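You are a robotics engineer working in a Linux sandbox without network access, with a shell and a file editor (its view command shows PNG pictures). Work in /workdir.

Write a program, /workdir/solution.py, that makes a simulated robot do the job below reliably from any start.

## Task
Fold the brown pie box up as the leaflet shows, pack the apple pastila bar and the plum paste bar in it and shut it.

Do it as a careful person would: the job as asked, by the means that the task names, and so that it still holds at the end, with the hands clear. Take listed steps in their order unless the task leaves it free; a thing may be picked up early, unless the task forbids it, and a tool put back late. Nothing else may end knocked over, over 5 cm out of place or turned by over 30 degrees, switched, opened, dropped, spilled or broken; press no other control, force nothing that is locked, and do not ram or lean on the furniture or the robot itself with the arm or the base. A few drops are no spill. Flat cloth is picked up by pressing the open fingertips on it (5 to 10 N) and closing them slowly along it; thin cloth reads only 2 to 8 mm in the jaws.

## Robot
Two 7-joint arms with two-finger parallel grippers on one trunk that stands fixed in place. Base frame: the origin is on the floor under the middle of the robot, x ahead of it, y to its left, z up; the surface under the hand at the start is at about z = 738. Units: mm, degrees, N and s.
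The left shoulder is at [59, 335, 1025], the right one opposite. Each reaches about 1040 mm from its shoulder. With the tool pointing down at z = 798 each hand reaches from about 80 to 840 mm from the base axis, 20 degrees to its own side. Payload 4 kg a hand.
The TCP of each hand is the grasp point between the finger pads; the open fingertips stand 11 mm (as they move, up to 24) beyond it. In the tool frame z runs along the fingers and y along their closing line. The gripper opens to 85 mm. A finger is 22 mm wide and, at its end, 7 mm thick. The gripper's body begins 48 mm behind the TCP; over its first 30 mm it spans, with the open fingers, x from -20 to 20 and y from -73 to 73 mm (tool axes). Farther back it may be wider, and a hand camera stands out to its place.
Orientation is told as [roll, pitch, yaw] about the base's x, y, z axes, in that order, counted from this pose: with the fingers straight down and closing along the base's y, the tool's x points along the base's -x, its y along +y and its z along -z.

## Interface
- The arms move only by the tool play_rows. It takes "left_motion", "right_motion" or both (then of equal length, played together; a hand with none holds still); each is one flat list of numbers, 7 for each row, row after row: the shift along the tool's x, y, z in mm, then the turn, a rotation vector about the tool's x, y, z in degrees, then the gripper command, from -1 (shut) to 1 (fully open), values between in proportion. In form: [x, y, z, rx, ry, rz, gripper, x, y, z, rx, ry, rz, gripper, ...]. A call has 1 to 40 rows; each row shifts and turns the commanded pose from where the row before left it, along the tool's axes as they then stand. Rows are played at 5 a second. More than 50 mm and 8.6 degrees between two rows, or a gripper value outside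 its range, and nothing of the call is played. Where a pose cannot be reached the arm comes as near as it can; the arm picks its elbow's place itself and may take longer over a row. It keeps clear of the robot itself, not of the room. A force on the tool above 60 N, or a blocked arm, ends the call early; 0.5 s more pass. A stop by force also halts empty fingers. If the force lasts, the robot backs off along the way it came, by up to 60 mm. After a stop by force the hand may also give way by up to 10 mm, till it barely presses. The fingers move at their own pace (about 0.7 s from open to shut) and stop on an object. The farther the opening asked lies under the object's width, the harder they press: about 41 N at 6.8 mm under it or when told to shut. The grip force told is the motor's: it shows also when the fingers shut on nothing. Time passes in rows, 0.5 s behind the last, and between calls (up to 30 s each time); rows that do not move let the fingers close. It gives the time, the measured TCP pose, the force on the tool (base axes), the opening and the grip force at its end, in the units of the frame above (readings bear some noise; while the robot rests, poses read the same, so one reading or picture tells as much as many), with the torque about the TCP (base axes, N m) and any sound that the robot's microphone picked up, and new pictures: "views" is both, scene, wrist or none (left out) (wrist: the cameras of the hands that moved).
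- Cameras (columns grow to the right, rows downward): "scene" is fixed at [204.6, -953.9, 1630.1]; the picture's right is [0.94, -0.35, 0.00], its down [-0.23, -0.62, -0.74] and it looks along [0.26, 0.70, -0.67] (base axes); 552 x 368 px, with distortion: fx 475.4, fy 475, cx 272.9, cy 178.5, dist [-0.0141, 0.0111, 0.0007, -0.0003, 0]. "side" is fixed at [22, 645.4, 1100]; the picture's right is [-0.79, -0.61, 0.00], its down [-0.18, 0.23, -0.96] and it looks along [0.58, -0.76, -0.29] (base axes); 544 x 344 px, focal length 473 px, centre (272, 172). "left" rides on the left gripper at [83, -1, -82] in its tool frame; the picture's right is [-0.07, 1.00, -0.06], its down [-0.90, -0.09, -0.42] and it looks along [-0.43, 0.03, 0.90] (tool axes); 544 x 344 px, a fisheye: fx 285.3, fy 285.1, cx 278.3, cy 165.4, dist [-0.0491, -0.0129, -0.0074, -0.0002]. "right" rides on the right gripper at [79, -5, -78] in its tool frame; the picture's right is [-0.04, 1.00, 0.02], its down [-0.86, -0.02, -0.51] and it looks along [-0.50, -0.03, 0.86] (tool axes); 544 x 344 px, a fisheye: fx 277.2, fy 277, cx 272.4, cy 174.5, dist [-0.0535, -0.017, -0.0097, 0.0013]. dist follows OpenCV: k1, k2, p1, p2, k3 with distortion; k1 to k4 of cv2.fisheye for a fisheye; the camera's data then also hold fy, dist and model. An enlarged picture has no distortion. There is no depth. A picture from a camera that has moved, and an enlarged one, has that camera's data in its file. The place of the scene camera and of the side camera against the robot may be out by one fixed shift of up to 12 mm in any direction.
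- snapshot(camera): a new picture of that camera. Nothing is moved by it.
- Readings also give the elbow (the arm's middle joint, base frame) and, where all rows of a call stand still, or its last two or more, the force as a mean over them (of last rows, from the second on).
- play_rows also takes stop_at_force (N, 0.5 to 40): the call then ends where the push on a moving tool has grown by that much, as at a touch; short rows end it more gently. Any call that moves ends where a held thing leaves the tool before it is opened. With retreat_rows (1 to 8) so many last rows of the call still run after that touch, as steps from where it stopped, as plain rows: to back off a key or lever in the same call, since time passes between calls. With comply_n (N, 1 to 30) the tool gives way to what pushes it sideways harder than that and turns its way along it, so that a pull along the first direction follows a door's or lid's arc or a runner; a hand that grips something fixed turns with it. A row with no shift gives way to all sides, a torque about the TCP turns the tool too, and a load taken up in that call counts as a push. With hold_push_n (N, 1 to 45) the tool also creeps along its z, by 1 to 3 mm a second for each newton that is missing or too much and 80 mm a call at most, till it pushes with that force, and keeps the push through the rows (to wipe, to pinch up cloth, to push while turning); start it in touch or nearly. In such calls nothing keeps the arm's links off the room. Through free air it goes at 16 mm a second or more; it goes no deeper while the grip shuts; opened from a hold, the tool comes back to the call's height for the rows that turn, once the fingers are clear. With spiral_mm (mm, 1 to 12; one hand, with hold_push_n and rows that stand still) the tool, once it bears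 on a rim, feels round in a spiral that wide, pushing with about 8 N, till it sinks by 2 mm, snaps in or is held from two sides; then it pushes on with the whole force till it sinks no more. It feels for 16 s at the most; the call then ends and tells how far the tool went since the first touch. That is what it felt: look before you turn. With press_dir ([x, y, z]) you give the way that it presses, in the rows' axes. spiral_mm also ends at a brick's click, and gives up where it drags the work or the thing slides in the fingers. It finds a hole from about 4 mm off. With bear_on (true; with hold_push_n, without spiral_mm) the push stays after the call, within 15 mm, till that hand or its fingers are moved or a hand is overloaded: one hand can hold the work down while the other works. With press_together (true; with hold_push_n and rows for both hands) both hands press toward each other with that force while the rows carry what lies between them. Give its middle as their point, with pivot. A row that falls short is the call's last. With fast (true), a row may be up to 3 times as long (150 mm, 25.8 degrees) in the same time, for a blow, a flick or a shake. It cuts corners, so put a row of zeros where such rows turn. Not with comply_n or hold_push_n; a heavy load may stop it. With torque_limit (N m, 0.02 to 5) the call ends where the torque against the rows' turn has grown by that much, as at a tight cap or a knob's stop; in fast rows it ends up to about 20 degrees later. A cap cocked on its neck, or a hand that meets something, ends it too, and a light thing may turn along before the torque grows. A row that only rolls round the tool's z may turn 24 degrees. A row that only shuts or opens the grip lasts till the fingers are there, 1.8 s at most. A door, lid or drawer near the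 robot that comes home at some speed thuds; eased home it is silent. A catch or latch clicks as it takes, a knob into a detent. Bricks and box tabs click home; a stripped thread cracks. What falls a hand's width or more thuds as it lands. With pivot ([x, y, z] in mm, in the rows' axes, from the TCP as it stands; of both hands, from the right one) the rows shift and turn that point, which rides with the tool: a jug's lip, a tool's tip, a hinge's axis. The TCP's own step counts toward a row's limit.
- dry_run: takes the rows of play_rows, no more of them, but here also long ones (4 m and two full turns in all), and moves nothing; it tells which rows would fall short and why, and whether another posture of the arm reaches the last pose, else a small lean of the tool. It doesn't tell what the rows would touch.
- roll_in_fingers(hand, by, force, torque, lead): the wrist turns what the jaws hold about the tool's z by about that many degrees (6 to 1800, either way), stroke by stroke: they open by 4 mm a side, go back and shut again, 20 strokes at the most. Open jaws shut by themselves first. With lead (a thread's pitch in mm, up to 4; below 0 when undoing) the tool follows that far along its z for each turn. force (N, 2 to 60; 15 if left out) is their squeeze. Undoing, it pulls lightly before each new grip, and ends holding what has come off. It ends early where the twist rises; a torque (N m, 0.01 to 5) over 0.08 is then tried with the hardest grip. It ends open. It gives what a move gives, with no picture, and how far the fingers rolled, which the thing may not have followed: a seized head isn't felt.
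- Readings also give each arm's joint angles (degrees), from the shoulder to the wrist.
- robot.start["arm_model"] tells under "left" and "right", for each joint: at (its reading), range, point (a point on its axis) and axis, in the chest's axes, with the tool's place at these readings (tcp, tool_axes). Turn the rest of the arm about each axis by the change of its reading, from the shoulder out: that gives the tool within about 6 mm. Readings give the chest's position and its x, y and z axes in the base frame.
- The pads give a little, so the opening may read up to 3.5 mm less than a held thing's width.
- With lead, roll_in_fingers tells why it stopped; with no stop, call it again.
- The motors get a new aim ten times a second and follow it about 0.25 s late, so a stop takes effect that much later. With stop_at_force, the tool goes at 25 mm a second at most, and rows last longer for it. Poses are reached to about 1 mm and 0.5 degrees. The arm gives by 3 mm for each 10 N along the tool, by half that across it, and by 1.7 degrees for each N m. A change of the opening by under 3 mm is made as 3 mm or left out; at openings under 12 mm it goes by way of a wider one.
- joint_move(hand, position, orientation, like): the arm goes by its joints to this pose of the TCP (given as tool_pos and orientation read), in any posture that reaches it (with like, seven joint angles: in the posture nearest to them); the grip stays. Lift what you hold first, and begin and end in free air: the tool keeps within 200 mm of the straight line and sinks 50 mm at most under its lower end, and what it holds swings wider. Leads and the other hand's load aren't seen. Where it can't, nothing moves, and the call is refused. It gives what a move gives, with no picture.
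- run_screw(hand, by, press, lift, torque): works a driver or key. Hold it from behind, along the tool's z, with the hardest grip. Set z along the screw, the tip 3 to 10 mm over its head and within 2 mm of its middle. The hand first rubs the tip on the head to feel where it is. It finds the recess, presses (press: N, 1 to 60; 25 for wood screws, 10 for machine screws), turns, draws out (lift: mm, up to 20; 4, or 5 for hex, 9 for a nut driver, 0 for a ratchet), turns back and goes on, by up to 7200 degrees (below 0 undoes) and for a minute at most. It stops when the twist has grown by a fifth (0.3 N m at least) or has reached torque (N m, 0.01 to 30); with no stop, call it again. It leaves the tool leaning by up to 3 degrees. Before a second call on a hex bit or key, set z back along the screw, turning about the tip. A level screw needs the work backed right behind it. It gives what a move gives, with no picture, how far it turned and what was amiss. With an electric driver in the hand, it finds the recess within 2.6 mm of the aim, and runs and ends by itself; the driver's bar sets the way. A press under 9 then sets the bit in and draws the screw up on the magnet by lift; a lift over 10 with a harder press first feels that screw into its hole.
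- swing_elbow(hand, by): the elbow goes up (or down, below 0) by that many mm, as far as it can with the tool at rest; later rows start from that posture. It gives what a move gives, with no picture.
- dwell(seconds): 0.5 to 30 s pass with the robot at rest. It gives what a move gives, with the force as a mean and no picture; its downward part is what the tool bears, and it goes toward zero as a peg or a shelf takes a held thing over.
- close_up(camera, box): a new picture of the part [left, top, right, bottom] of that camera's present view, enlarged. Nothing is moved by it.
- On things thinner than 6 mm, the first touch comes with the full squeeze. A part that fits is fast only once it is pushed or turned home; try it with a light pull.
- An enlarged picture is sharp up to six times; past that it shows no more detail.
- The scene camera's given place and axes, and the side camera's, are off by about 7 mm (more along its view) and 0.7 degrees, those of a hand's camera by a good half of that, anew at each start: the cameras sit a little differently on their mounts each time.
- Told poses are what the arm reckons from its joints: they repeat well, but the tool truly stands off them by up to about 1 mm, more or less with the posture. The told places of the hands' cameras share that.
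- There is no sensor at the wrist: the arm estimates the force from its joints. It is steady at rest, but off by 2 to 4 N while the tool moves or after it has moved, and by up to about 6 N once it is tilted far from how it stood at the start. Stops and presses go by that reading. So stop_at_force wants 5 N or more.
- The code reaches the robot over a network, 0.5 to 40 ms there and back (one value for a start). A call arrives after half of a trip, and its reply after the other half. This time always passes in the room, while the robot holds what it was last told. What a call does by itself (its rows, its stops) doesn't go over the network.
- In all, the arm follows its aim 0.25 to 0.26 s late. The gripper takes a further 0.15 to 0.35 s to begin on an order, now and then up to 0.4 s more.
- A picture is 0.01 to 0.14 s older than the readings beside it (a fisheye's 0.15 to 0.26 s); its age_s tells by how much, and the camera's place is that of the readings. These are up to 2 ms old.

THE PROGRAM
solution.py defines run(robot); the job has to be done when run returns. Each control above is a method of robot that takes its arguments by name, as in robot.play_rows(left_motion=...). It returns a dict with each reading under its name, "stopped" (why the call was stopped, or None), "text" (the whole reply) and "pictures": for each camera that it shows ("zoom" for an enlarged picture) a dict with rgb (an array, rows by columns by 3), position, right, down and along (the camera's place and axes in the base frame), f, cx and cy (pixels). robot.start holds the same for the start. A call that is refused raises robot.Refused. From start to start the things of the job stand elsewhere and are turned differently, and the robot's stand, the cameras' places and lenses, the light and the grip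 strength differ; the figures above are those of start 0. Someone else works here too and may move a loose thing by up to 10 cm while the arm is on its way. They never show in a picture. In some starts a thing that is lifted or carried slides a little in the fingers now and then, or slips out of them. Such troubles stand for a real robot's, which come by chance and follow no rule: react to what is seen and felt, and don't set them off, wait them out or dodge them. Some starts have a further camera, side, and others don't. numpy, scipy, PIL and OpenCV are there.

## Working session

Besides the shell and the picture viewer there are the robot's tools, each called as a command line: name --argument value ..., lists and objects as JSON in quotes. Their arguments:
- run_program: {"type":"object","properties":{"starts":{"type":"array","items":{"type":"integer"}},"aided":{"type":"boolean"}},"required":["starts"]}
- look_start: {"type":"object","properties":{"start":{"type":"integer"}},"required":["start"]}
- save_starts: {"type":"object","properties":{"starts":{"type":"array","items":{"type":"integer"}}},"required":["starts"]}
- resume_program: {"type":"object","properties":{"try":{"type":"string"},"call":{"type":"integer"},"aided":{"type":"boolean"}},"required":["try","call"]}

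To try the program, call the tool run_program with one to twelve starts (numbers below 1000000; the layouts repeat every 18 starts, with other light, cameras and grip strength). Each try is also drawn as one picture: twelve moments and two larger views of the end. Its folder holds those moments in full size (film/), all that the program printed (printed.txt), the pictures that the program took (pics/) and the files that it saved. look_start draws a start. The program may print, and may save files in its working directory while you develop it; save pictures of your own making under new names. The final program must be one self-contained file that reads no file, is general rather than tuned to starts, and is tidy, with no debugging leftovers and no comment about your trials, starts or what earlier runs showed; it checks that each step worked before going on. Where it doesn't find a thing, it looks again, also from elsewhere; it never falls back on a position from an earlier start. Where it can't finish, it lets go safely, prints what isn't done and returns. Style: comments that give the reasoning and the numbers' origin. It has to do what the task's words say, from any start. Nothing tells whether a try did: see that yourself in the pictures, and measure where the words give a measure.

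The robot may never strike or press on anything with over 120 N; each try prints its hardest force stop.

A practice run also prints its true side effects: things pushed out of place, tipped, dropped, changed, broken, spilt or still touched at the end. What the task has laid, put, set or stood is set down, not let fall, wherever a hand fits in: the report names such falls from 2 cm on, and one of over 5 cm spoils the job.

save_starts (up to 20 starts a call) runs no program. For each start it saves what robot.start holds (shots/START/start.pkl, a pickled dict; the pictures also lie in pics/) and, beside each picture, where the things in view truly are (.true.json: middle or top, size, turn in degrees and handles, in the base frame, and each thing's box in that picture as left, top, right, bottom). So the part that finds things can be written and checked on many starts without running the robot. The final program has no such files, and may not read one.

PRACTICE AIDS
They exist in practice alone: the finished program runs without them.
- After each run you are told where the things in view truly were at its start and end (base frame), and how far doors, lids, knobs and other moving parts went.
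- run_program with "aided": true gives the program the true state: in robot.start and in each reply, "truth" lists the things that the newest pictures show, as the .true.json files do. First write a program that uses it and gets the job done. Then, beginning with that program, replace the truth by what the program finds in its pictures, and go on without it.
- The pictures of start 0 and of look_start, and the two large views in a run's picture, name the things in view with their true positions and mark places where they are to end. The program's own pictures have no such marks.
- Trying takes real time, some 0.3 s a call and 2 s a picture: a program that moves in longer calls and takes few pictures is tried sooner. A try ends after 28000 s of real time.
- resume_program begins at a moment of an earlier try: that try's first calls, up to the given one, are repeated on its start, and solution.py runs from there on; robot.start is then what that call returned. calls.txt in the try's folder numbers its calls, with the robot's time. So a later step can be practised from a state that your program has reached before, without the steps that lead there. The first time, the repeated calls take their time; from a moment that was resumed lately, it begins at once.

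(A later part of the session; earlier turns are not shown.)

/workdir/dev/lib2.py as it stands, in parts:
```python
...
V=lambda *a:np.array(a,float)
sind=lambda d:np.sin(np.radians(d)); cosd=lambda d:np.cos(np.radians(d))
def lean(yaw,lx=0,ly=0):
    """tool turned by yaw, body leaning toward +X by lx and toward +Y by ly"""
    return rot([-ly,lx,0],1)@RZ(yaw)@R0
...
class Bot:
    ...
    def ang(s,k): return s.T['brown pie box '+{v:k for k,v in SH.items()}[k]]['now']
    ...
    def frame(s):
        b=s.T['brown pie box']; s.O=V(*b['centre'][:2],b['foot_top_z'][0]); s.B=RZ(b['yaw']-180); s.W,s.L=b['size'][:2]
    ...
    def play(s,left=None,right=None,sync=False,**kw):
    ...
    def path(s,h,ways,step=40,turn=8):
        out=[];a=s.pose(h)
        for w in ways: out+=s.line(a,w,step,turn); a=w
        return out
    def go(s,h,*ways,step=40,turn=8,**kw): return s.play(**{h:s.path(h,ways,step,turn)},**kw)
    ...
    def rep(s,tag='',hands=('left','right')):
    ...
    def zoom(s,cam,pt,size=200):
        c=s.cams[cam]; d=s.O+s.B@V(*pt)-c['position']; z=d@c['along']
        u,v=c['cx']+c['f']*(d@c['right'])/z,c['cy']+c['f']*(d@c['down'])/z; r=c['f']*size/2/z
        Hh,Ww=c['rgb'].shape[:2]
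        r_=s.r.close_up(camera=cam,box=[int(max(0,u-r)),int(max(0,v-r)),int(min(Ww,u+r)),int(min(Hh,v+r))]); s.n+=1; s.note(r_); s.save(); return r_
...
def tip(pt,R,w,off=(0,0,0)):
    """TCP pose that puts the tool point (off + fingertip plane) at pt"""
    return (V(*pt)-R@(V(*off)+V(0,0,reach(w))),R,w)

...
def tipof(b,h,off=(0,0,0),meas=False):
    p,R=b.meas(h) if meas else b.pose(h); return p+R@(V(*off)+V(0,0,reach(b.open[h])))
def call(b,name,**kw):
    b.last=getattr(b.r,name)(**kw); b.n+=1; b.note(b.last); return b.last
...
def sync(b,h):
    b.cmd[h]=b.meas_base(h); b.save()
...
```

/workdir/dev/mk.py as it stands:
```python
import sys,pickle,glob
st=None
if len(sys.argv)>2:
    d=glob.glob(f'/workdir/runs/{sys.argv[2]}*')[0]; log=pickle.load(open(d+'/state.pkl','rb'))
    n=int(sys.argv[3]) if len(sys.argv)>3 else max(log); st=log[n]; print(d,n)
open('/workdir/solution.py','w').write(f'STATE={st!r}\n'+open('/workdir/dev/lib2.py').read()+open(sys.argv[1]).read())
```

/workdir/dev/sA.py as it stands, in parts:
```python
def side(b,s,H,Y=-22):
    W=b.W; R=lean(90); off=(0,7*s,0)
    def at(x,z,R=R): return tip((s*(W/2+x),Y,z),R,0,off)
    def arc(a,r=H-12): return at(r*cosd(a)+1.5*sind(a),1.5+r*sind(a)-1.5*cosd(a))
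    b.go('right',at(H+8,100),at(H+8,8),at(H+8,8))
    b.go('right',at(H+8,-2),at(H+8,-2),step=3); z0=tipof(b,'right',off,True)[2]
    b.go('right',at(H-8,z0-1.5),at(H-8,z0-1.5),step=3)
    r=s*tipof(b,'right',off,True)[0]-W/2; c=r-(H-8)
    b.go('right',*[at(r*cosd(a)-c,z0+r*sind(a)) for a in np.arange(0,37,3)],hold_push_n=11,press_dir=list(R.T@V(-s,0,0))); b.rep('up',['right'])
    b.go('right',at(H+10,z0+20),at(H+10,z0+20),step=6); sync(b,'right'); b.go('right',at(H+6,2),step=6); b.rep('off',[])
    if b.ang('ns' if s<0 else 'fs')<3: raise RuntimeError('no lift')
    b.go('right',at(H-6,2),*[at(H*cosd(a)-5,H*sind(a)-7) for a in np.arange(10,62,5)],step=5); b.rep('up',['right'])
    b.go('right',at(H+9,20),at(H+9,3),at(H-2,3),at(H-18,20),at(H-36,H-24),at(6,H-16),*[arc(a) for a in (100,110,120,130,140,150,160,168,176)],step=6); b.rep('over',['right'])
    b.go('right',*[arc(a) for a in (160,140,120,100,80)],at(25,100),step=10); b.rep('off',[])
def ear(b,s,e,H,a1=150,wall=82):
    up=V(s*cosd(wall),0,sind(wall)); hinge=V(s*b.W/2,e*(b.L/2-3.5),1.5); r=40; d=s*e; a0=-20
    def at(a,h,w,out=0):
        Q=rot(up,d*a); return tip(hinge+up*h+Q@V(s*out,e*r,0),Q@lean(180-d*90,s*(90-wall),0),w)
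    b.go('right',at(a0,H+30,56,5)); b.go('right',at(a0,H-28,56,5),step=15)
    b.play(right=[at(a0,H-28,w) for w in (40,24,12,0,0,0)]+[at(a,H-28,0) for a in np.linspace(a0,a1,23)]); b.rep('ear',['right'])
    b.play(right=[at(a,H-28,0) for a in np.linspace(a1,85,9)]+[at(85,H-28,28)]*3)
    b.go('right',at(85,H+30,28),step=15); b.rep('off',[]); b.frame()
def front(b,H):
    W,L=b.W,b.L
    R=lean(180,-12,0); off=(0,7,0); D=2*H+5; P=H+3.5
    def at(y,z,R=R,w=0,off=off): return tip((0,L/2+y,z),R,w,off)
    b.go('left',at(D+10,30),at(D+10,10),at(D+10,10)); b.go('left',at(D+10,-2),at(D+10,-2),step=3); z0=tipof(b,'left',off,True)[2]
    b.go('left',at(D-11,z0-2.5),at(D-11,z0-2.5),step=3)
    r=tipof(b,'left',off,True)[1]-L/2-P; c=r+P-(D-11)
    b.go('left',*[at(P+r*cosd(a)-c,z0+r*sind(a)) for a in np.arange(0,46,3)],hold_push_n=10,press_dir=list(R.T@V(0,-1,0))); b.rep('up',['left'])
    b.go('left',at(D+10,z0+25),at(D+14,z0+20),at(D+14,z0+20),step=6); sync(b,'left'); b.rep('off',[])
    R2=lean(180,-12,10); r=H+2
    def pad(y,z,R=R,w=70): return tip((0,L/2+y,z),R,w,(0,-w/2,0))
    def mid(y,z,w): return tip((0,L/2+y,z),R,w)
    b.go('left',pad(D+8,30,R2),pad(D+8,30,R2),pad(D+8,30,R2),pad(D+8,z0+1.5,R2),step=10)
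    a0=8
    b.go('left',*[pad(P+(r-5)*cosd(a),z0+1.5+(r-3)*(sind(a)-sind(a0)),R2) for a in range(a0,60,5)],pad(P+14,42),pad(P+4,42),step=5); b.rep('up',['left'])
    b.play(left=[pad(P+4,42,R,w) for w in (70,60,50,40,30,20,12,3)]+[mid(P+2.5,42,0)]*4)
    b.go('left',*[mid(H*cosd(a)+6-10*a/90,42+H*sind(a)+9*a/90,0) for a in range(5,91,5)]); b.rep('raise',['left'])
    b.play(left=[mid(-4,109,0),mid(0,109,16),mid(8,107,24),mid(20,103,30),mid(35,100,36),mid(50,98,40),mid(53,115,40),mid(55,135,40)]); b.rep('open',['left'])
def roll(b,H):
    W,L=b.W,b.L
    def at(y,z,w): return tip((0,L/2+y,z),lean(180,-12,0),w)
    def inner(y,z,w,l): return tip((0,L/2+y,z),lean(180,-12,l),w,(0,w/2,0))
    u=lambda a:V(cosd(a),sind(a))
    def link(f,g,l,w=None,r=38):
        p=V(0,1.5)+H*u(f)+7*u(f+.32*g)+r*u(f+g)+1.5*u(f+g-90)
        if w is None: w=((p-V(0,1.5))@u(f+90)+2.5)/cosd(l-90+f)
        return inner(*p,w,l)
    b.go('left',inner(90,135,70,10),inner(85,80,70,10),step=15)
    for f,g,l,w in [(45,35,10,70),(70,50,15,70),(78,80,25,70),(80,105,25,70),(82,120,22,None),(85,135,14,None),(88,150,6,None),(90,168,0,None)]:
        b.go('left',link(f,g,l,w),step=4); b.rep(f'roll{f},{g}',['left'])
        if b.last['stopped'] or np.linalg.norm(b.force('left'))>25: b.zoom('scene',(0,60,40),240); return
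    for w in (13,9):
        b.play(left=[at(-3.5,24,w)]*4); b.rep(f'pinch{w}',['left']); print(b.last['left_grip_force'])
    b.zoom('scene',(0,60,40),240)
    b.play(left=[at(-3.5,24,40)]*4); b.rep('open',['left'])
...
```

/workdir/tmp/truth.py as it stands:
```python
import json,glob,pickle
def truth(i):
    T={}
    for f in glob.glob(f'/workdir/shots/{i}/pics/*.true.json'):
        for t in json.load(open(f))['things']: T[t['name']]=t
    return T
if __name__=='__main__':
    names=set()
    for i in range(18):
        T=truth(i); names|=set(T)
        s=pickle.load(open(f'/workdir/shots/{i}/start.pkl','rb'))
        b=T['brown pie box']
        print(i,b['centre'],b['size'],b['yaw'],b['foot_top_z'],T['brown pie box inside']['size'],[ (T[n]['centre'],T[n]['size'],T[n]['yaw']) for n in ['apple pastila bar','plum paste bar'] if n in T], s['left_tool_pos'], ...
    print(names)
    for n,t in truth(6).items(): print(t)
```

View /workdir/tmp/m.png

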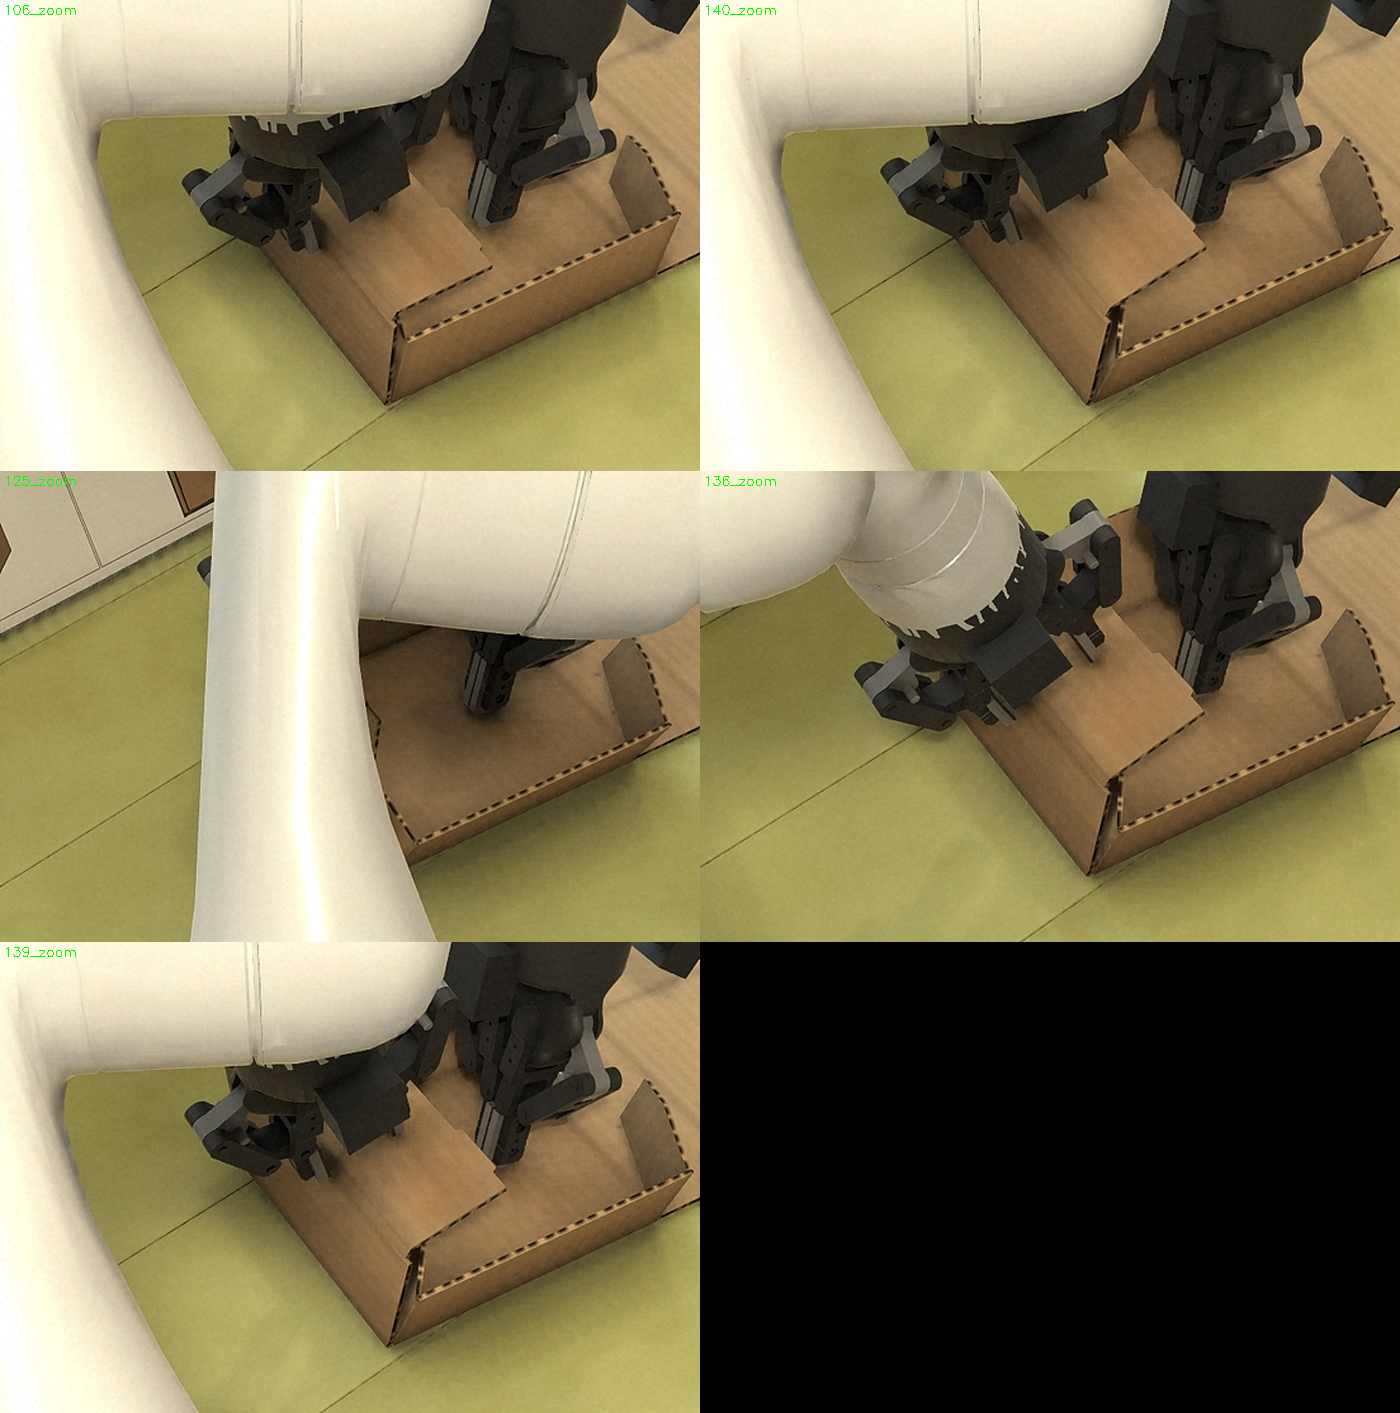

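```bash
cd /workdir; cat runs/026*/printed.txt; tail -22 runs/026*/calls.txt | cut -c1-160; sed -n '/^def run/,$p' runs/026*/solution.py; grep -l "103" runs/0*/printed.txt
```

```text
21 over | r e[-1 0 0] F[-5 0 4] g0 | ns=136 nfe=-2 nbe=-2 box[0, 0, 2] y167 t0
22 over150 | r e[-2 0 3] F[-7 1 6] g0 | ns=142 nfe=-15 nbe=-15 box[0, 0, 2] y167 t0
23 over160 | r e[-3 0 6] F[-10 0 15] g0 | ns=148 nfe=-29 nbe=-29 box[0, 0, 2] y167 t0
24 over168 | r e[-2 0 7] F[-7 -1 15] g0 | ns=156 nfe=-59 nbe=-58 box[1, 0, 2] y167 t0
25 over176 | r e[-1 0 9] F[-8 -2 23] g0 | ns=161 nfe=-78 nbe=-78 box[1, 0, 2] y167 t0
26 over184 | r e[-2 0 15] F[-11 -3 33] g0 | nfe=-79 nbe=-79 box[1, 0, 2] y167 t0
27 off | ns=90 nfe=-40 nbe=-40 box[1, 0, 2] y167 t0
6 17.8 s joint_move
7 20.7 s play_rows
8 22.2 s play_rows
9 26.0 s play_rows
10 28.0 s play_rows
11 28.9 s play_rows
12 30.5 s play_rows
13 32.4 s play_rows
14 35.5 s play_rows
15 37.4 s play_rows
16 38.9 s play_rows
17 40.0 s play_rows
18 42.5 s play_rows
19 45.2 s play_rows
20 48.4 s play_rows
21 51.1 s play_rows
22 52.2 s play_rows
23 53.3 s play_rows
24 54.2 s play_rows
25 55.1 s play_rows
26 56.1 s play_rows
27 60.0 s play_rows
def run(robot):
    b=Bot(robot); b.frame(); W,L,H=b.W,b.L,58
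    s=-1;Y=-22;R=lean(90); off=(0,-7,0)
    def at(x,z,R=R): return tip((s*(W/2+x),Y,z),R,0,off)
    def arc(a,r=46): return at(r*cosd(a)+1.5*sind(a),1.5+r*sind(a)-1.5*cosd(a))
    b.go('right',*[arc(a) for a in (100,110,120,130,140)],step=6); b.rep('over',['right'])
    for a in (150,160,168,176,184):
        b.go('right',arc(a),step=4); b.rep(f'over{a}',['right'])
    b.go('right',*[arc(a) for a in (170,150,130,110,90)],at(15,60),at(25,100),step=10); b.rep('off',[])
runs/002_start6/printed.txt
runs/007_start16/printed.txt
runs/008_start16/printed.txt
runs/013_start16/printed.txt
runs/025_start16/printed.txt
runs/027_start16/printed.txt
```

```bash
cd /workdir; for r in 010 011 012 013 014 015 016 017 018; do echo == $r; grep -E "ns=|side" runs/$r*/printed.txt | cut -c1-200 | tail -14; done | head -120
```

```text
== 010
18 arc3 | r p[-99.3 -0.2 22.7] e[-2.0 -0.2 -1.3] r0.3 F[-4.8 2.1 -2.4] g61.1 | ns=2 box[3, -1, 2] y167 t0
19 arc6 | r p[-99.1 -0.4 25.8] e[-1.9 -0.4 -0.9] r0.2 F[-5.5 2.0 -4.4] g61.1 | ns=4 box[3, -1, 2] y167 t0
20 arc10 | r p[-98.5 -0.4 29.0] e[-1.9 -0.4 -1.3] r0.2 F[-4.5 1.9 -3.8] g61.1 | ns=8 box[3, -1, 2] y167 t0
== 011
32 arc5 | r p[-131.0 19.4 25.6] e[-3.2 -0.6 -2.6] r0.5 F[-6.6 -1.1 0.6] g0.0 | ns=1 box[6, -3, 2] y166 t0
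33 arc10 | r p[-130.6 19.3 30.0] e[-3.4 -0.7 -2.3] r0.4 F[-7.3 0.0 -1.6] g0.0 | ns=6 box[7, -2, 2] y166 t0
34 arc15 | r p[-130.1 19.4 33.8] e[-3.7 -0.6 -2.5] r0.5 F[-6.7 -0.5 -2.3] g0.0 | ns=10 box[7, -2, 2] y166 t0
35 arc20 | r p[-128.8 19.5 37.2] e[-3.7 -0.5 -3.0] r0.5 F[-8.0 -1.2 -3.1] g0.0 | ns=13 box[7, -2, 2] y166 t0
37 arc30 | r p[-126.0 19.3 44.9] e[-4.3 -0.7 -2.7] r0.6 F[-9.7 0.3 -1.8] g0.0 | ns=21 box[7, -2, 2] y166 t0
38 off | r p[-141.5 20.2 66.6] e[0.2 0.2 -1.0] r0.2 F[1.3 1.4 -1.4] g0.0 | ns=4 box[7, -2, 2] y166 t0
38 dwell | r p[-141.3 20.0 66.3] e[0.3 0.0 -1.3] r0.2 F[1.3 1.4 -1.4] g0.0 | ns=4 box[7, -2, 2] y166 t0
== 012
2 arc30 | r p[-129.1 21.8 53.2] e[0.4 0.1 1.0] r0.4 F[-9.2 0.8 -1.1] g0.0 | ns=29 box[0, 0, 2] y166 t0
3 arc40 | r p[-123.2 22.1 61.6] e[0.7 0.3 1.4] r0.4 F[-7.0 0.5 0.0] g0.0 | ns=39 box[0, 0, 2] y166 t0
4 arc50 | r p[-113.1 22.3 68.6] e[3.9 0.6 1.5] r0.8 F[0.2 1.0 -0.4] g0.0 | ns=16 box[0, 0, 2] y166 t0
5 arc60 | r p[-104.5 22.0 74.8] e[4.5 0.2 2.1] r0.8 F[-0.9 -0.0 -0.7] g0.0 | ns=16 box[0, 0, 2] y166 t0
7 to60 | r p[-105.1 22.3 63.8] e[4.5 0.6 2.2] r0.7 F[0.2 0.8 0.4] g0.0 | ns=16 box[0, 0, 2] y166 t0
8 off | r p[-140.8 22.0 64.1] e[4.3 0.3 1.5] r0.8 F[1.4 1.0 -1.1] g0.0 | ns=16 box[0, 0, 2] y166 t0
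9 to90 | r p[-83.9 22.4 69.6] e[3.2 0.6 2.0] r0.7 F[-0.4 1.6 -0.3] g0.0 | ns=16 box[0, 0, 2] y166 t0
10 off | r p[-141.2 22.3 65.2] e[3.9 0.6 2.6] r0.8 F[1.2 1.7 0.9] g0.0 | ns=16 box[0, 0, 2] y166 t0
11 to110 | r p[-68.6 21.8 67.8] e[3.1 0.0 2.9] r0.7 F[-1.4 1.0 -1.4] g0.0 | ns=16 box[0, 0, 2] y166 t0
12 off | r p[-142.4 22.4 64.0] e[2.7 0.7 1.4] r0.8 F[0.3 0.6 -0.9] g0.0 | ns=16 box[0, 0, 2] y166 t0
13 to120 | r p[-62.2 22.3 63.9] e[2.4 0.6 2.3] r0.5 F[-3.2 0.2 0.1] g0.0 | ns=16 box[0, 0, 2] y166 t0
14 off | r p[-141.4 22.8 64.8] e[3.7 1.0 2.2] r0.8 F[0.6 0.6 0.0] g0.0 | ns=16 box[0, 0, 2] y166 t0
14 dwell | r p[-141.2 22.7 64.7] e[3.9 1.0 2.1] r0.7 F[0.6 0.2 0.1] g0.0 | ns=16 box[0, 0, 2] y166 t0
14 dwell | r p[-141.2 22.7 64.7] e[3.9 1.0 2.1] r0.7 F[0.6 0.6 0.0] g0.0 | ns=16 box[0, 0, 2] y166 t0
== 013
5 to45 | r p[-131.1 21.3 46.1] e[-5.5 1.3 1.7] r0.4 F[-14.6 -0.5 7.8] g0.0 | ns=37 box[6, 0, 2] y166 t0
6 off | r p[-142.1 21.1 24.3] e[-5.1 1.1 1.2] r0.4 F[-12.5 -0.2 5.1] g0.0 | ns=14 box[6, 0, 2] y166 t0
7 to70 | r p[-113.6 21.2 62.6] e[-5.7 1.2 4.7] r0.2 F[-14.6 -0.0 13.1] g0.0 | ns=58 box[6, 0, 2] y166 t0
8 off | r p[-141.7 21.4 24.8] e[-4.7 1.4 1.7] r0.4 F[-11.2 2.5 5.3] g0.0 | ns=14 box[7, 1, 2] y166 t0
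9 to90 | r p[-93.0 21.5 72.4] e[-1.7 1.5 9.2] r0.8 F[-9.9 -0.8 19.9] g0.0 | ns=78 box[7, 1, 2] y166 t0
10 off | r p[-137.3 21.6 35.5] e[-4.1 1.6 2.1] r0.6 F[-11.5 1.5 8.1] g0.0 | ns=26 box[7, 1, 2] y166 t0
11 to110 | r p[-69.8 22.1 73.5] e[4.3 2.1 10.5] r1.2 F[0.1 0.3 19.8] g0.0 | ns=102 box[7, 1, 2] y166 t0
12 off | r p[-125.4 22.2 52.1] e[-3.0 2.2 4.5] r0.2 F[-10.0 0.8 12.3] g0.0 | ns=47 box[7, 1, 2] y166 t0
13 to125 | r p[-68.6 22.4 72.9] e[-4.5 2.4 14.6] r1.0 F[-20.1 -2.8 33.5] g0.0 | ns=103 box[7, 1, 2] y166 t0
14 off | r p[-112.5 22.2 62.3] e[-0.7 2.2 6.5] r0.8 F[-9.7 1.2 16.1] g0.0 | ns=62 box[7, 1, 2] y166 t0
15 to140 | r p[-65.5 22.3 73.3] e[0.0 0.0 0.0] r0.0 F[-2.9 1.2 4.6] g0.0 | ns=103 box[10, 0, 2] y166 t0
16 off | r p[-101.5 22.5 67.2] e[-1.7 2.5 6.0] r0.7 F[-4.9 2.4 16.8] g0.0 | ns=72 box[10, 0, 2] y166 t0
16 dwell | r p[-101.6 22.3 66.9] e[-1.9 2.3 5.7] r0.7 F[-4.6 1.7 16.5] g0.0 | ns=71 box[10, 0, 2] y166 t0
16 dwell | r p[-101.7 22.1 66.7] e[-1.9 2.1 5.5] r0.7 F[-4.6 1.4 16.2] g0.0 | ns=70 box[11, 1, 2] y166 t0
== 014
2 free | r p[-140.0 19.6 80.3] e[1.5 -2.4 -6.8] r0.8 F[-0.7 1.6 -0.5] g0.0 | ns=60 box[0, 0, 2] y166 t0
== 015
2 free | r p[-140.0 19.6 80.3] e[1.5 -2.4 -6.8] r0.8 F[-0.7 1.6 -0.5] g0.0 | ns=60 box[0, 0, 2] y166 t0
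9 to95 | r p[-91.2 -19.8 61.0] e[-1.1 0.2 0.2] r0.2 F[-2.3 0.1 -1.9] g0.0 | ns=90 box[2, -1, 2] y166 t0
10 off | r p[-123.6 -19.9 47.3] e[-1.1 0.1 -0.3] r0.2 F[0.4 1.4 0.0] g0.0 | ns=60 box[2, -1, 2] y166 t0
11 to110 | r p[-78.7 -19.8 60.8] e[-0.8 0.2 0.6] r0.3 F[-4.5 1.1 -0.4] g0.0 | ns=104 box[2, -1, 2] y166 t0
12 off | r p[-120.9 -20.2 49.2] e[-0.4 -0.2 0.0] r0.3 F[1.0 -0.4 1.1] g0.0 | ns=60 box[3, -1, 2] y166 t0
13 to125 | r p[-67.2 -19.8 57.7] e[-0.7 0.2 1.0] r0.1 F[-4.3 1.0 2.8] g0.0 | ns=116 box[4, -2, 2] y167 t0
14 off | r p[-119.4 -20.1 49.6] e[-0.5 -0.1 -0.8] r0.1 F[0.8 1.1 0.5] g0.0 | ns=63 box[4, -2, 2] y167 t0
15 to140 | r p[-57.7 -19.6 51.3] e[-0.0 0.4 1.3] r0.2 F[-2.2 1.3 4.4] g0.0 | ns=133 box[4, -2, 2] y167 t0
16 off | r p[-109.1 -19.6 55.8] e[-0.9 0.4 -0.4] r0.2 F[0.7 1.5 0.9] g0.0 | ns=69 box[4, -2, 2] y167 t0
17 to155 | r p[-53.7 -19.5 46.1] e[-2.3 0.5 5.1] r0.5 F[-6.3 -0.7 14.6] g0.0 | ns=141 nfe=-11 nbe=-11 box[4, -2, 2] y167 t0
18 off | r p[-97.8 -20.3 58.8] e[-0.4 -0.3 -0.9] r0.3 F[0.0 2.0 0.2] g0.0 | ns=81 nfe=-1 nbe=-1 box[4, -2, 2] y167 t0
18 dwell | r p[-97.5 -20.4 58.8] e[-0.0 -0.4 -0.9] r0.2 F[0.2 1.6 0.2] g0.0 | ns=81 nfe=-1 nbe=-1 box[5, -2, 2] y167 t0
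== 016
4 to135 | r p[-60.7 -20.0 53.8] e[-0.4 0.0 1.2] r0.3 F[-1.9 0.2 2.2] g0.0 | ns=131 nfe=-1 nbe=-1 box[1, 0, 2] y167 t0
5 off | ns=75 nfe=-1 nbe=-1 box[1, 0, 2] y167 t0
6 to135 | r p[-59.9 -19.9 53.2] e[0.4 0.1 0.6] r0.3 F[-3.0 -1.5 2.1] g0.0 | ns=132 nfe=-1 nbe=-1 box[1, 0, 2] y167 t0
7 off | ns=75 nfe=-1 nbe=-1 box[1, 0, 2] y167 t0
8 to135 | r p[-60.0 -19.7 52.8] e[0.2 0.3 0.2] r0.4 F[-3.4 -0.1 0.7] g0.0 | ns=132 nfe=-1 nbe=-1 box[1, 0, 2] y167 t0
8 dwell5 | r p[-60.3 -19.3 52.9] e[-0.1 0.7 0.3] r0.4 F[-2.1 0.6 1.3] g0.0 | ns=132 nfe=-1 nbe=-1 box[1, 0, 2] y167 t0
9 off | ns=75 nfe=-1 nbe=-1 box[1, 0, 2] y167 t0
10 to135 | r p[-60.1 -19.6 53.6] e[0.1 0.4 1.0] r0.4 F[-4.1 -2.1 1.0] g0.0 | ns=132 nfe=-1 nbe=-1 box[1, 0, 2] y167 t0
10 dwell15 | r p[-60.4 -19.4 53.3] e[-0.2 0.6 0.7] r0.3 F[-2.3 -1.0 2.1] g0.0 | ns=132 nfe=-1 nbe=-1 box[1, -1, 2] y167 t0
11 off | ns=75 nfe=-1 nbe=-1 box[1, -1, 2] y167 t0
12 to135 | r p[-60.0 -19.7 53.2] e[0.2 0.3 0.6] r0.4 F[-5.0 -0.6 0.3] g0.0 | ns=132 nfe=-1 nbe=-1 box[1, -1, 2] y167 t0
12 dwell30 | r p[-60.3 -19.7 53.2] e[-0.1 0.3 0.6] r0.4 F[-3.3 -0.7 1.4] g0.0 | ns=131 nfe=-1 nbe=-1 box[1, -1, 2] y167 t0
13 off | ns=75 nfe=-1 nbe=-1 box[1, -1, 2] y167 t0
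13 dwell | ns=75 nfe=-1 nbe=-1 box[1, -1, 2] y167 t0
== 017
    side(b,-1,H); b.frame()
  File "solution.py", line 121, in side
== 018
```

```bash
cd /workdir
cat > dev/sC.py <<'E'
def run(robot):
    b=Bot(robot); b.frame(); W,L,H=b.W,b.L,58
    s=-1;Y=-22;R=lean(90); off=(0,-7,0)
    def at(x,z,R=R): return tip((s*(W/2+x),Y,z),R,0,off)
    def arc(a,r=42): return at(r*cosd(a)+1.5*sind(a),1.5+r*sind(a)-1.5*cosd(a))
    b.go('right',*[arc(a) for a in (100,110,120,130,140,150,160,168)],step=6); b.rep('over',['right'])
    for a in (172,176,180,184,184,184,188,192,196,196):
        b.play(right=[arc(a)]*4); b.rep(f'over{a}',['right']); print(tipof(b,'right',off,True).round(1),b.ang('ns'),b.ang('nfe'))
    b.zoom('scene',(-40,0,20),240)
    for a in (188,180,170,150):
        b.go('right',arc(a),step=4); b.rep(f'back{a}',['right'])
    b.go('right',*[arc(a) for a in (130,110,90,75)],at(25,60),at(25,100),step=10); b.rep('off',[])
    b.zoom('scene',(-40,0,20),240)
E
python3 dev/mk.py dev/sC.py 022 20
python3 -c "
import sys,numpy as np; sys.path.insert(0,'tmp')
from truth import truth
for i in range(18):
    T=truth(i); b=T['brown pie box']
    try:
        H=np.linalg.norm(np.array(T['brown pie box wall top']['pivot'])-T['brown pie box front wall']['pivot'])
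    except: H=0
    print(i,b['size'],round(H,1),round(b['size'][0]/2-H,1))
"
```

```text
/workdir/runs/022_start16 20
0 [143.0, 155.0, 3.0] 51.7 19.8
1 [141.0, 164.0, 3.0] 0 70.5
2 [155.0, 141.0, 3.0] 0 77.5
3 [155.0, 149.0, 3.0] 0 77.5
4 [141.0, 150.0, 3.0] 0 70.5
5 [168.0, 143.0, 3.0] 53.8 30.2
6 [153.0, 167.0, 3.0] 0 76.5
7 [165.0, 155.0, 3.0] 51.6 30.9
8 [159.0, 146.0, 3.0] 0 79.5
9 [163.0, 144.0, 3.0] 48.4 33.1
10 [164.0, 154.0, 3.0] 0 82.0
11 [155.0, 142.0, 3.0] 55.9 21.6
12 [157.0, 168.0, 3.0] 52.0 26.5
13 [159.0, 164.0, 3.0] 50.2 29.3
14 [157.0, 146.0, 3.0] 0 78.5
15 [145.0, 149.0, 3.0] 0 72.5
16 [148.0, 167.0, 3.0] 57.7 16.3
17 [163.0, 154.0, 3.0] 57.3 24.2
```

resume_program --try "022_start16" --call 20 --aided true

```text
start 16: the program ran to its end; ended at 73 s after 18 calls; force stops 0; side effects: pie box is still touched; picture: runs/029_start16/film.png
truly, at the start (base frame, mm): brown pie box middle [550.0, -223.0, 742.0], turned 166.0 degrees; apple pastila bar middle [498.0, 128.0, 761.0], turned 167.0 degrees; brown pie box inside top [550.0, -225.0, 743.0], turned 166.0 degrees; plum paste bar middle [519.0, 204.0, 761.0], turned 170.0 degrees; sweets board middle [517.0, 166.0, 747.0], turned 75.0 degrees; brown pie box right side middle [450.0, -199.0, 742.0], turned to -0.0 degrees (shut 90.0, open 0.0); brown pie box right back ear middle [424.0, -306.0, 742.0], turned to 0.0 degrees (shut 90.0, open 0.0); brown pie box back wall middle [524.0, -333.0, 742.0], turned to -0.0 degrees (shut 90.0, open 0.0); brown pie box right front ear middle [476.0, -93.0, 742.0], turned to -0.0 degrees (shut 90.0, open 0.0); brown pie box left side middle [651.0, -248.0, 742.0], turned to -0.0 degrees (shut 90.0, open 0.0); brown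 pie box front wall middle [577.0, -114.0, 742.0], turned to -0.0 degrees (shut 90.0, open 0.0); brown pie box left back ear middle [625.0, -354.0, 742.0], turned to 0.0 degrees (shut 90.0, open 0.0); brown pie box right lid wing middle [408.0, -420.0, 742.0], turned to 0.0 degrees (shut 90.0, open 0.0); brown pie box lid middle [499.0, -438.0, 742.0], turned to 0.0 degrees (shut 90.0, open 0.0); brown pie box wall top middle [584.0, -82.0, 742.0], turned to -0.0 degrees (shut 90.0, open 0.0); brown pie box inner wall middle [592.0, -51.0, 742.0], turned to 0.0 degrees (shut 90.0, open 0.0)
truly, at the end (base frame, mm): brown pie box middle [554.0, -226.0, 742.0], turned 167.0 degrees; apple pastila bar middle [498.0, 128.0, 761.0], turned 167.0 degrees; brown pie box inside top [554.0, -228.0, 743.0], turned 167.0 degrees; plum paste bar middle [519.0, 204.0, 761.0], turned 170.0 degrees; brown pie box front wall middle [579.0, -115.0, 742.0], turned to 0.0 degrees (shut 90.0, open 0.0); brown pie box wall top middle [586.0, -84.0, 742.0], turned to -0.0 degrees (shut 90.0, open 0.0); brown pie box right side middle [485.0, -210.0, 771.0], turned to 96.8 degrees (shut 90.0, open 0.0); brown pie box right front ear middle [487.0, -108.0, 773.0], turned to -45.1 degrees (shut 90.0, open 0.0); brown pie box left front ear middle [679.0, -142.0, 742.0], turned to 0.0 degrees (shut 90.0, open 0.0); brown pie box inner wall middle [593.0, -53.0, 742.0], turned to -0.0 degrees (shut 90.0, open 0.0); brown pie box right back ear middle [443.0, -304.0, 773.0], turned to -45.1 degrees (shut 90.0, open 0.0); brown pie box left side middle [655.0, -248.0, 742.0], turned to 0.0 degrees (shut 90.0, open 0.0); brown pie box back wall middle [530.0, -336.0, 742.0], turned to 0.0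 degrees (shut 90.0, open 0.0); brown pie box left back ear middle [631.0, -355.0, 742.0], turned to 0.0 degrees (shut 90.0, open 0.0); brown pie box right lid wing middle [415.0, -424.0, 742.0], turned to 0.0 degrees (shut 90.0, open 0.0); brown pie box lid middle [506.0, -441.0, 742.0], turned to -0.0 degrees (shut 90.0, open 0.0)
truly, parts that move: brown pie box right side turns from 90 (shut) to 0 (open) degrees: -0 at the start, -0 to 162.2 on the way, 96.8 at the end; brown pie box right back ear turns from 90 (shut) to 0 (open) degrees: 0 at the start, -78.9 to 0 on the way, -45.1 at the end; brown pie box back wall turns from 90 (shut) to 0 (open) degrees: -0 at the start, -0 to -0 on the way, 0 at the end; brown pie box right front ear turns from 90 (shut) to 0 (open) degrees: -0 at the start, -78.9 to -0 on the way, -45.1 at the end; brown pie box left side turns from 90 (shut) to 0 (open) degrees: -0 at the start, -0 to -0 on the way, 0 at the end; brown pie box front wall turns from 90 (shut) to 0 (open) degrees: -0 at the start, -0 to -0 on the way, 0 at the end; brown pie box left back ear turns from 90 (shut) to 0 (open) degrees: 0 at the start, 0 to 0 on the way, 0 at the end; brown pie box right lid wing turns from 90 (shut) to 0 (open) degrees: 0 at the start, 0 to 0 on the way, 0 at the end
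21 over | r e[-4 0 10] F[-14 -1 22] g0 | ns=149 nfe=-32 nbe=-31 box[0, 0, 2] y167 t0
22 over172 | r e[-1 0 6] F[-9 -0 17] g0 | ns=160 nfe=-75 nbe=-74 box[1, 0, 2] y167 t0
[-34.2 -21.7  15.1] 160.1 -74.6
23 over176 | r e[-1 1 9] F[-10 -1 21] g0 | nfe=-77 nbe=-77 box[1, 0, 2] y167 t0
[-33.8 -21.6  14.4] 160.8 -77.4
24 over180 | r e[-1 1 11] F[-12 -1 26] g0 | ns=161 nfe=-79 nbe=-79 box[1, 0, 2] y167 t0
[-33.5 -21.5  14. ] 161.3 -78.9
25 over184 | r e[-1 0 14] F[-13 -2 32] g0 |  box[1, 0, 2] y167 t0
[-33.4 -21.7  13.7] 161.7 -78.9
26 over184 | r e[-1 0 14] F[-13 -2 32] g0 |  box[1, 0, 2] y167 t0
[-33.4 -21.7  13.8] 161.7 -78.9
27 over184 | r e[-1 0 14] F[-13 -2 31] g0 |  box[1, 0, 2] y167 t0
[-33.3 -21.7  13.7] 161.7 -78.9
28 over188 | r e[-1 0 16] F[-14 -3 38] g0 |  box[1, 0, 2] y167 t0
[-33.1 -21.6  13.6] 161.9 -78.9
29 over192 | r e[-0 0 19] F[-14 -3 41] g0 |  box[1, 0, 2] y167 t0
[-33.1 -21.7  13.5] 162.0 -78.9
30 over196 | r e[0 0 22] F[-14 -4 46] g0 |  box[1, 0, 2] y167 t0
[-32.9 -21.6  13.4] 162.2 -78.8
31 over196 | r e[0 0 22] F[-14 -4 46] g0 |  box[1, 0, 2] y167 t0
[-32.9 -21.7  13.4] 162.2 -78.8
33 back188 | r e[-1 0 16] F[-13 -2 38] g0 |  box[1, 0, 2] y167 t0
34 back180 | r e[-1 0 11] F[-11 -2 26] g0 |  box[1, 0, 2] y167 t0
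35 back170 | r e[-0 0 4] F[-7 1 14] g0 | ns=160 nfe=-78 nbe=-78 box[1, 0, 2] y167 t0
36 back150 | r e[1 0 -0] F[0 1 1] g0 | ns=148 nfe=-46 nbe=-46 box[1, 0, 2] y167 t0
37 off | ns=97 box[1, 0, 2] y167 t0
```

```bash
cd /workdir
cat > dev/sC.py <<'E'
def run(robot):
    b=Bot(robot); b.frame(); W,L,H=b.W,b.L,58
    s=-1;Y=-22;R=lean(90); off=(0,-7,0)
    def at(x,z,R=R): return tip((s*(W/2+x),Y,z),R,0,off)
    def arc(a,r=46): return at(r*cosd(a)+1.5*sind(a),1.5+r*sind(a)-1.5*cosd(a))
    for t in (0,4,20):
        b.go('right',at(30,30),*[arc(a) for a in (70,85,100,110,120,130,136)],step=6); b.rep('over',['right'])
        if t: call(b,'dwell',seconds=t); b.rep('dwell',['right'])
        b.go('right',*[arc(a) for a in (130,110,90,75,60)],at(40,30),step=10); b.rep(f'off{t}',[]); print(b.ang('ns'))
E
python3 dev/mk.py dev/sC.py 022 20
```

```text
/workdir/runs/022_start16 20
```

resume_program --try "022_start16" --call 20 --aided true

```text
start 16: the program ran to its end; ended at 95 s after 8 calls; force stops 0; side effects: pie box is still touched; picture: runs/030_start16/film.png
truly, at the start (base frame, mm): brown pie box middle [550.0, -223.0, 742.0], turned 166.0 degrees; apple pastila bar middle [498.0, 128.0, 761.0], turned 167.0 degrees; brown pie box inside top [550.0, -225.0, 743.0], turned 166.0 degrees; plum paste bar middle [519.0, 204.0, 761.0], turned 170.0 degrees; sweets board middle [517.0, 166.0, 747.0], turned 75.0 degrees; brown pie box right side middle [450.0, -199.0, 742.0], turned to -0.0 degrees (shut 90.0, open 0.0); brown pie box right back ear middle [424.0, -306.0, 742.0], turned to 0.0 degrees (shut 90.0, open 0.0); brown pie box back wall middle [524.0, -333.0, 742.0], turned to -0.0 degrees (shut 90.0, open 0.0);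 brown pie box right front ear middle [476.0, -93.0, 742.0], turned to -0.0 degrees (shut 90.0, open 0.0); brown pie box left side middle [651.0, -248.0, 742.0], turned to -0.0 degrees (shut 90.0, open 0.0); brown pie box front wall middle [577.0, -114.0, 742.0], turned to -0.0 degrees (shut 90.0, open 0.0); brown pie box left back ear middle [625.0, -354.0, 742.0], turned to 0.0 degrees (shut 90.0, open 0.0); brown pie box right lid wing middle [408.0, -420.0, 742.0], turned to 0.0 degrees (shut 90.0, open 0.0); brown pie box lid middle [499.0, -438.0, 742.0], turned to 0.0 degrees (shut 90.0, open 0.0); brown pie box wall top middle [584.0, -82.0, 742.0], turned to -0.0 degrees (shut 90.0, open 0.0); brown pie box inner wall middle [592.0, -51.0, 742.0], turned to 0.0 degrees (shut 90.0, open 0.0)
truly, at the end (base frame, mm): brown pie box middle [553.0, -226.0, 742.0], turned 167.0 degrees; apple pastila bar middle [498.0, 128.0, 761.0], turned 167.0 degrees; brown pie box inside top [553.0, -228.0, 743.0], turned 167.0 degrees; plum paste bar middle [519.0, 204.0, 761.0], turned 170.0 degrees; brown pie box right side middle [476.0, -208.0, 770.0], turned to 78.9 degrees (shut 90.0, open 0.0); brown pie box front wall middle [579.0, -116.0, 742.0], turned to 0.0 degrees (shut 90.0, open 0.0); brown pie box wall top middle [586.0, -84.0, 742.0], turned to -0.0 degrees (shut 90.0, open 0.0); brown pie box right front ear middle [500.0, -102.0, 770.0], turned to -0.1 degrees (shut 90.0, open 0.0); brown pie box right back ear middle [451.0, -315.0, 770.0], turned to -0.1 degrees (shut 90.0, open 0.0); brown pie box left front ear middle [678.0, -142.0, 742.0], turned to 0.0 degrees (shut 90.0, open 0.0); brown pie box inner wall middle [593.0, -53.0, 742.0], turned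 to -0.0 degrees (shut 90.0, open 0.0); brown pie box left side middle [654.0, -249.0, 742.0], turned to 0.0 degrees (shut 90.0, open 0.0); brown pie box back wall middle [528.0, -336.0, 742.0], turned to 0.0 degrees (shut 90.0, open 0.0); brown pie box left back ear middle [629.0, -356.0, 742.0], turned to 0.0 degrees (shut 90.0, open 0.0); brown pie box right lid wing middle [414.0, -424.0, 742.0], turned to 0.0 degrees (shut 90.0, open 0.0); brown pie box lid middle [504.0, -441.0, 742.0], turned to -0.0 degrees (shut 90.0, open 0.0)
truly, parts that move: brown pie box right side turns from 90 (shut) to 0 (open) degrees: -0 at the start, -0 to 134.1 on the way, 78.9 at the end; brown pie box right back ear turns from 90 (shut) to 0 (open) degrees: 0 at the start, -0.1 to 0 on the way, -0.1 at the end; brown pie box back wall turns from 90 (shut) to 0 (open) degrees: -0 at the start, -0 to -0 on the way, 0 at the end; brown pie box right front ear turns from 90 (shut) to 0 (open) degrees: -0 at the start, -0.1 to -0 on the way, -0.1 at the end; brown pie box left side turns from 90 (shut) to 0 (open) degrees: -0 at the start, -0 to -0 on the way, 0 at the end; brown pie box front wall turns from 90 (shut) to 0 (open) degrees: -0 at the start, -0 to -0 on the way, 0 at the end; brown pie box left back ear turns from 90 (shut) to 0 (open) degrees: 0 at the start, 0 to 0 on the way, 0 at the end; brown pie box right lid wing turns from 90 (shut) to 0 (open) degrees: 0 at the start, 0 to 0 on the way, 0 at the end
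21 over | r e[0 0 1] F[-3 2 4] g0 | ns=134 box[0, 0, 2] y167 t0
22 off0 | ns=67 box[0, 0, 2] y167 t0
67.0
23 over | r e[1 0 0] F[-3 0 3] g0 | ns=134 box[0, 0, 2] y167 t0
24 dwell | r e[0 0 0] F[-2 0 2] g0 |  box[0, 0, 2] y167 t0
25 off4 | ns=78 box[0, 0, 2] y167 t0
77.5
26 over | r e[0 0 0] F[-2 1 3] g0 | ns=134 box[0, 0, 2] y167 t0
27 dwell | r e[-0 -0 0] F[-2 1 3] g0 |  box[0, 0, 2] y167 t0
28 off20 | ns=79 box[0, 0, 2] y167 t0
78.9
```

```bash
cd /workdir
python3 - <<'E'
s=open('dev/sA.py').read()
s=s.replace("def arc(a,r=H-12)","def arc(a,r=H-15)")
s=s.replace("*[arc(a) for a in (100,110,120,130,140,150,160,168,176)],step=6); b.rep('over',['right'])",
"*[arc(a) for a in (100,110,120,130,140,150)],step=6)\n    b.play(right=[arc(a) for a in (154,158,162,165,168)]+[arc(168)]*7,hold_push_n=24,press_dir=list(R.T@V(0,0,-1))); b.rep('over',['right'])")
s=s.replace("at(25,100),step=10); b.rep('off',[])\ndef ear","at(25,100),at(25,100),step=10); sync(b,'right'); b.rep('off',[])\ndef ear")
s=s.replace("for a in np.linspace(a0,a1,23)]); b.rep('ear',['right'])","for a in np.linspace(a0,a1,23)]+[at(a1,H-28,0)]*26); b.rep('ear',['right'])")
s=s.replace("a1=150,wall=82","a1=150,wall=86").replace("np.linspace(a1,85,9)]+[at(85,H-28,28)]*3","np.linspace(a1,90,9)]+[at(90,H-28,28)]*3").replace("at(85,H+30,28)","at(90,H+30,28)").replace("a0=-20","a0=-22")
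old=s[s.index("    b.go('left',*[mid(H*cosd(a)+6"):s.index("def roll")]
new="""    def up(a,w): return mid(H*cosd(a)+7*cosd(45+a/2),36+H*sind(a)+7*sind(45+a/2),w)
    b.go('left',*[up(a,0) for a in range(5,61,5)]); b.rep('raise',['left'])
    b.play(left=[up(60,14)]*2+[up(a,14) for a in range(65,96,5)]+[up(95,14)]*14); b.rep('raise',['left'])
    b.play(left=[mid(0,101,16),mid(8,101,24),mid(20,100,30),mid(35,98,36),mid(45,98,40),mid(48,115,40),mid(50,135,40)]); b.rep('open',['left'])
"""
s=s.replace(old,new)
open('dev/sA.py','w').write(s)
E
python3 dev/mk.py dev/sA.py 020 7
```

```text
/workdir/runs/020_start16 7
```

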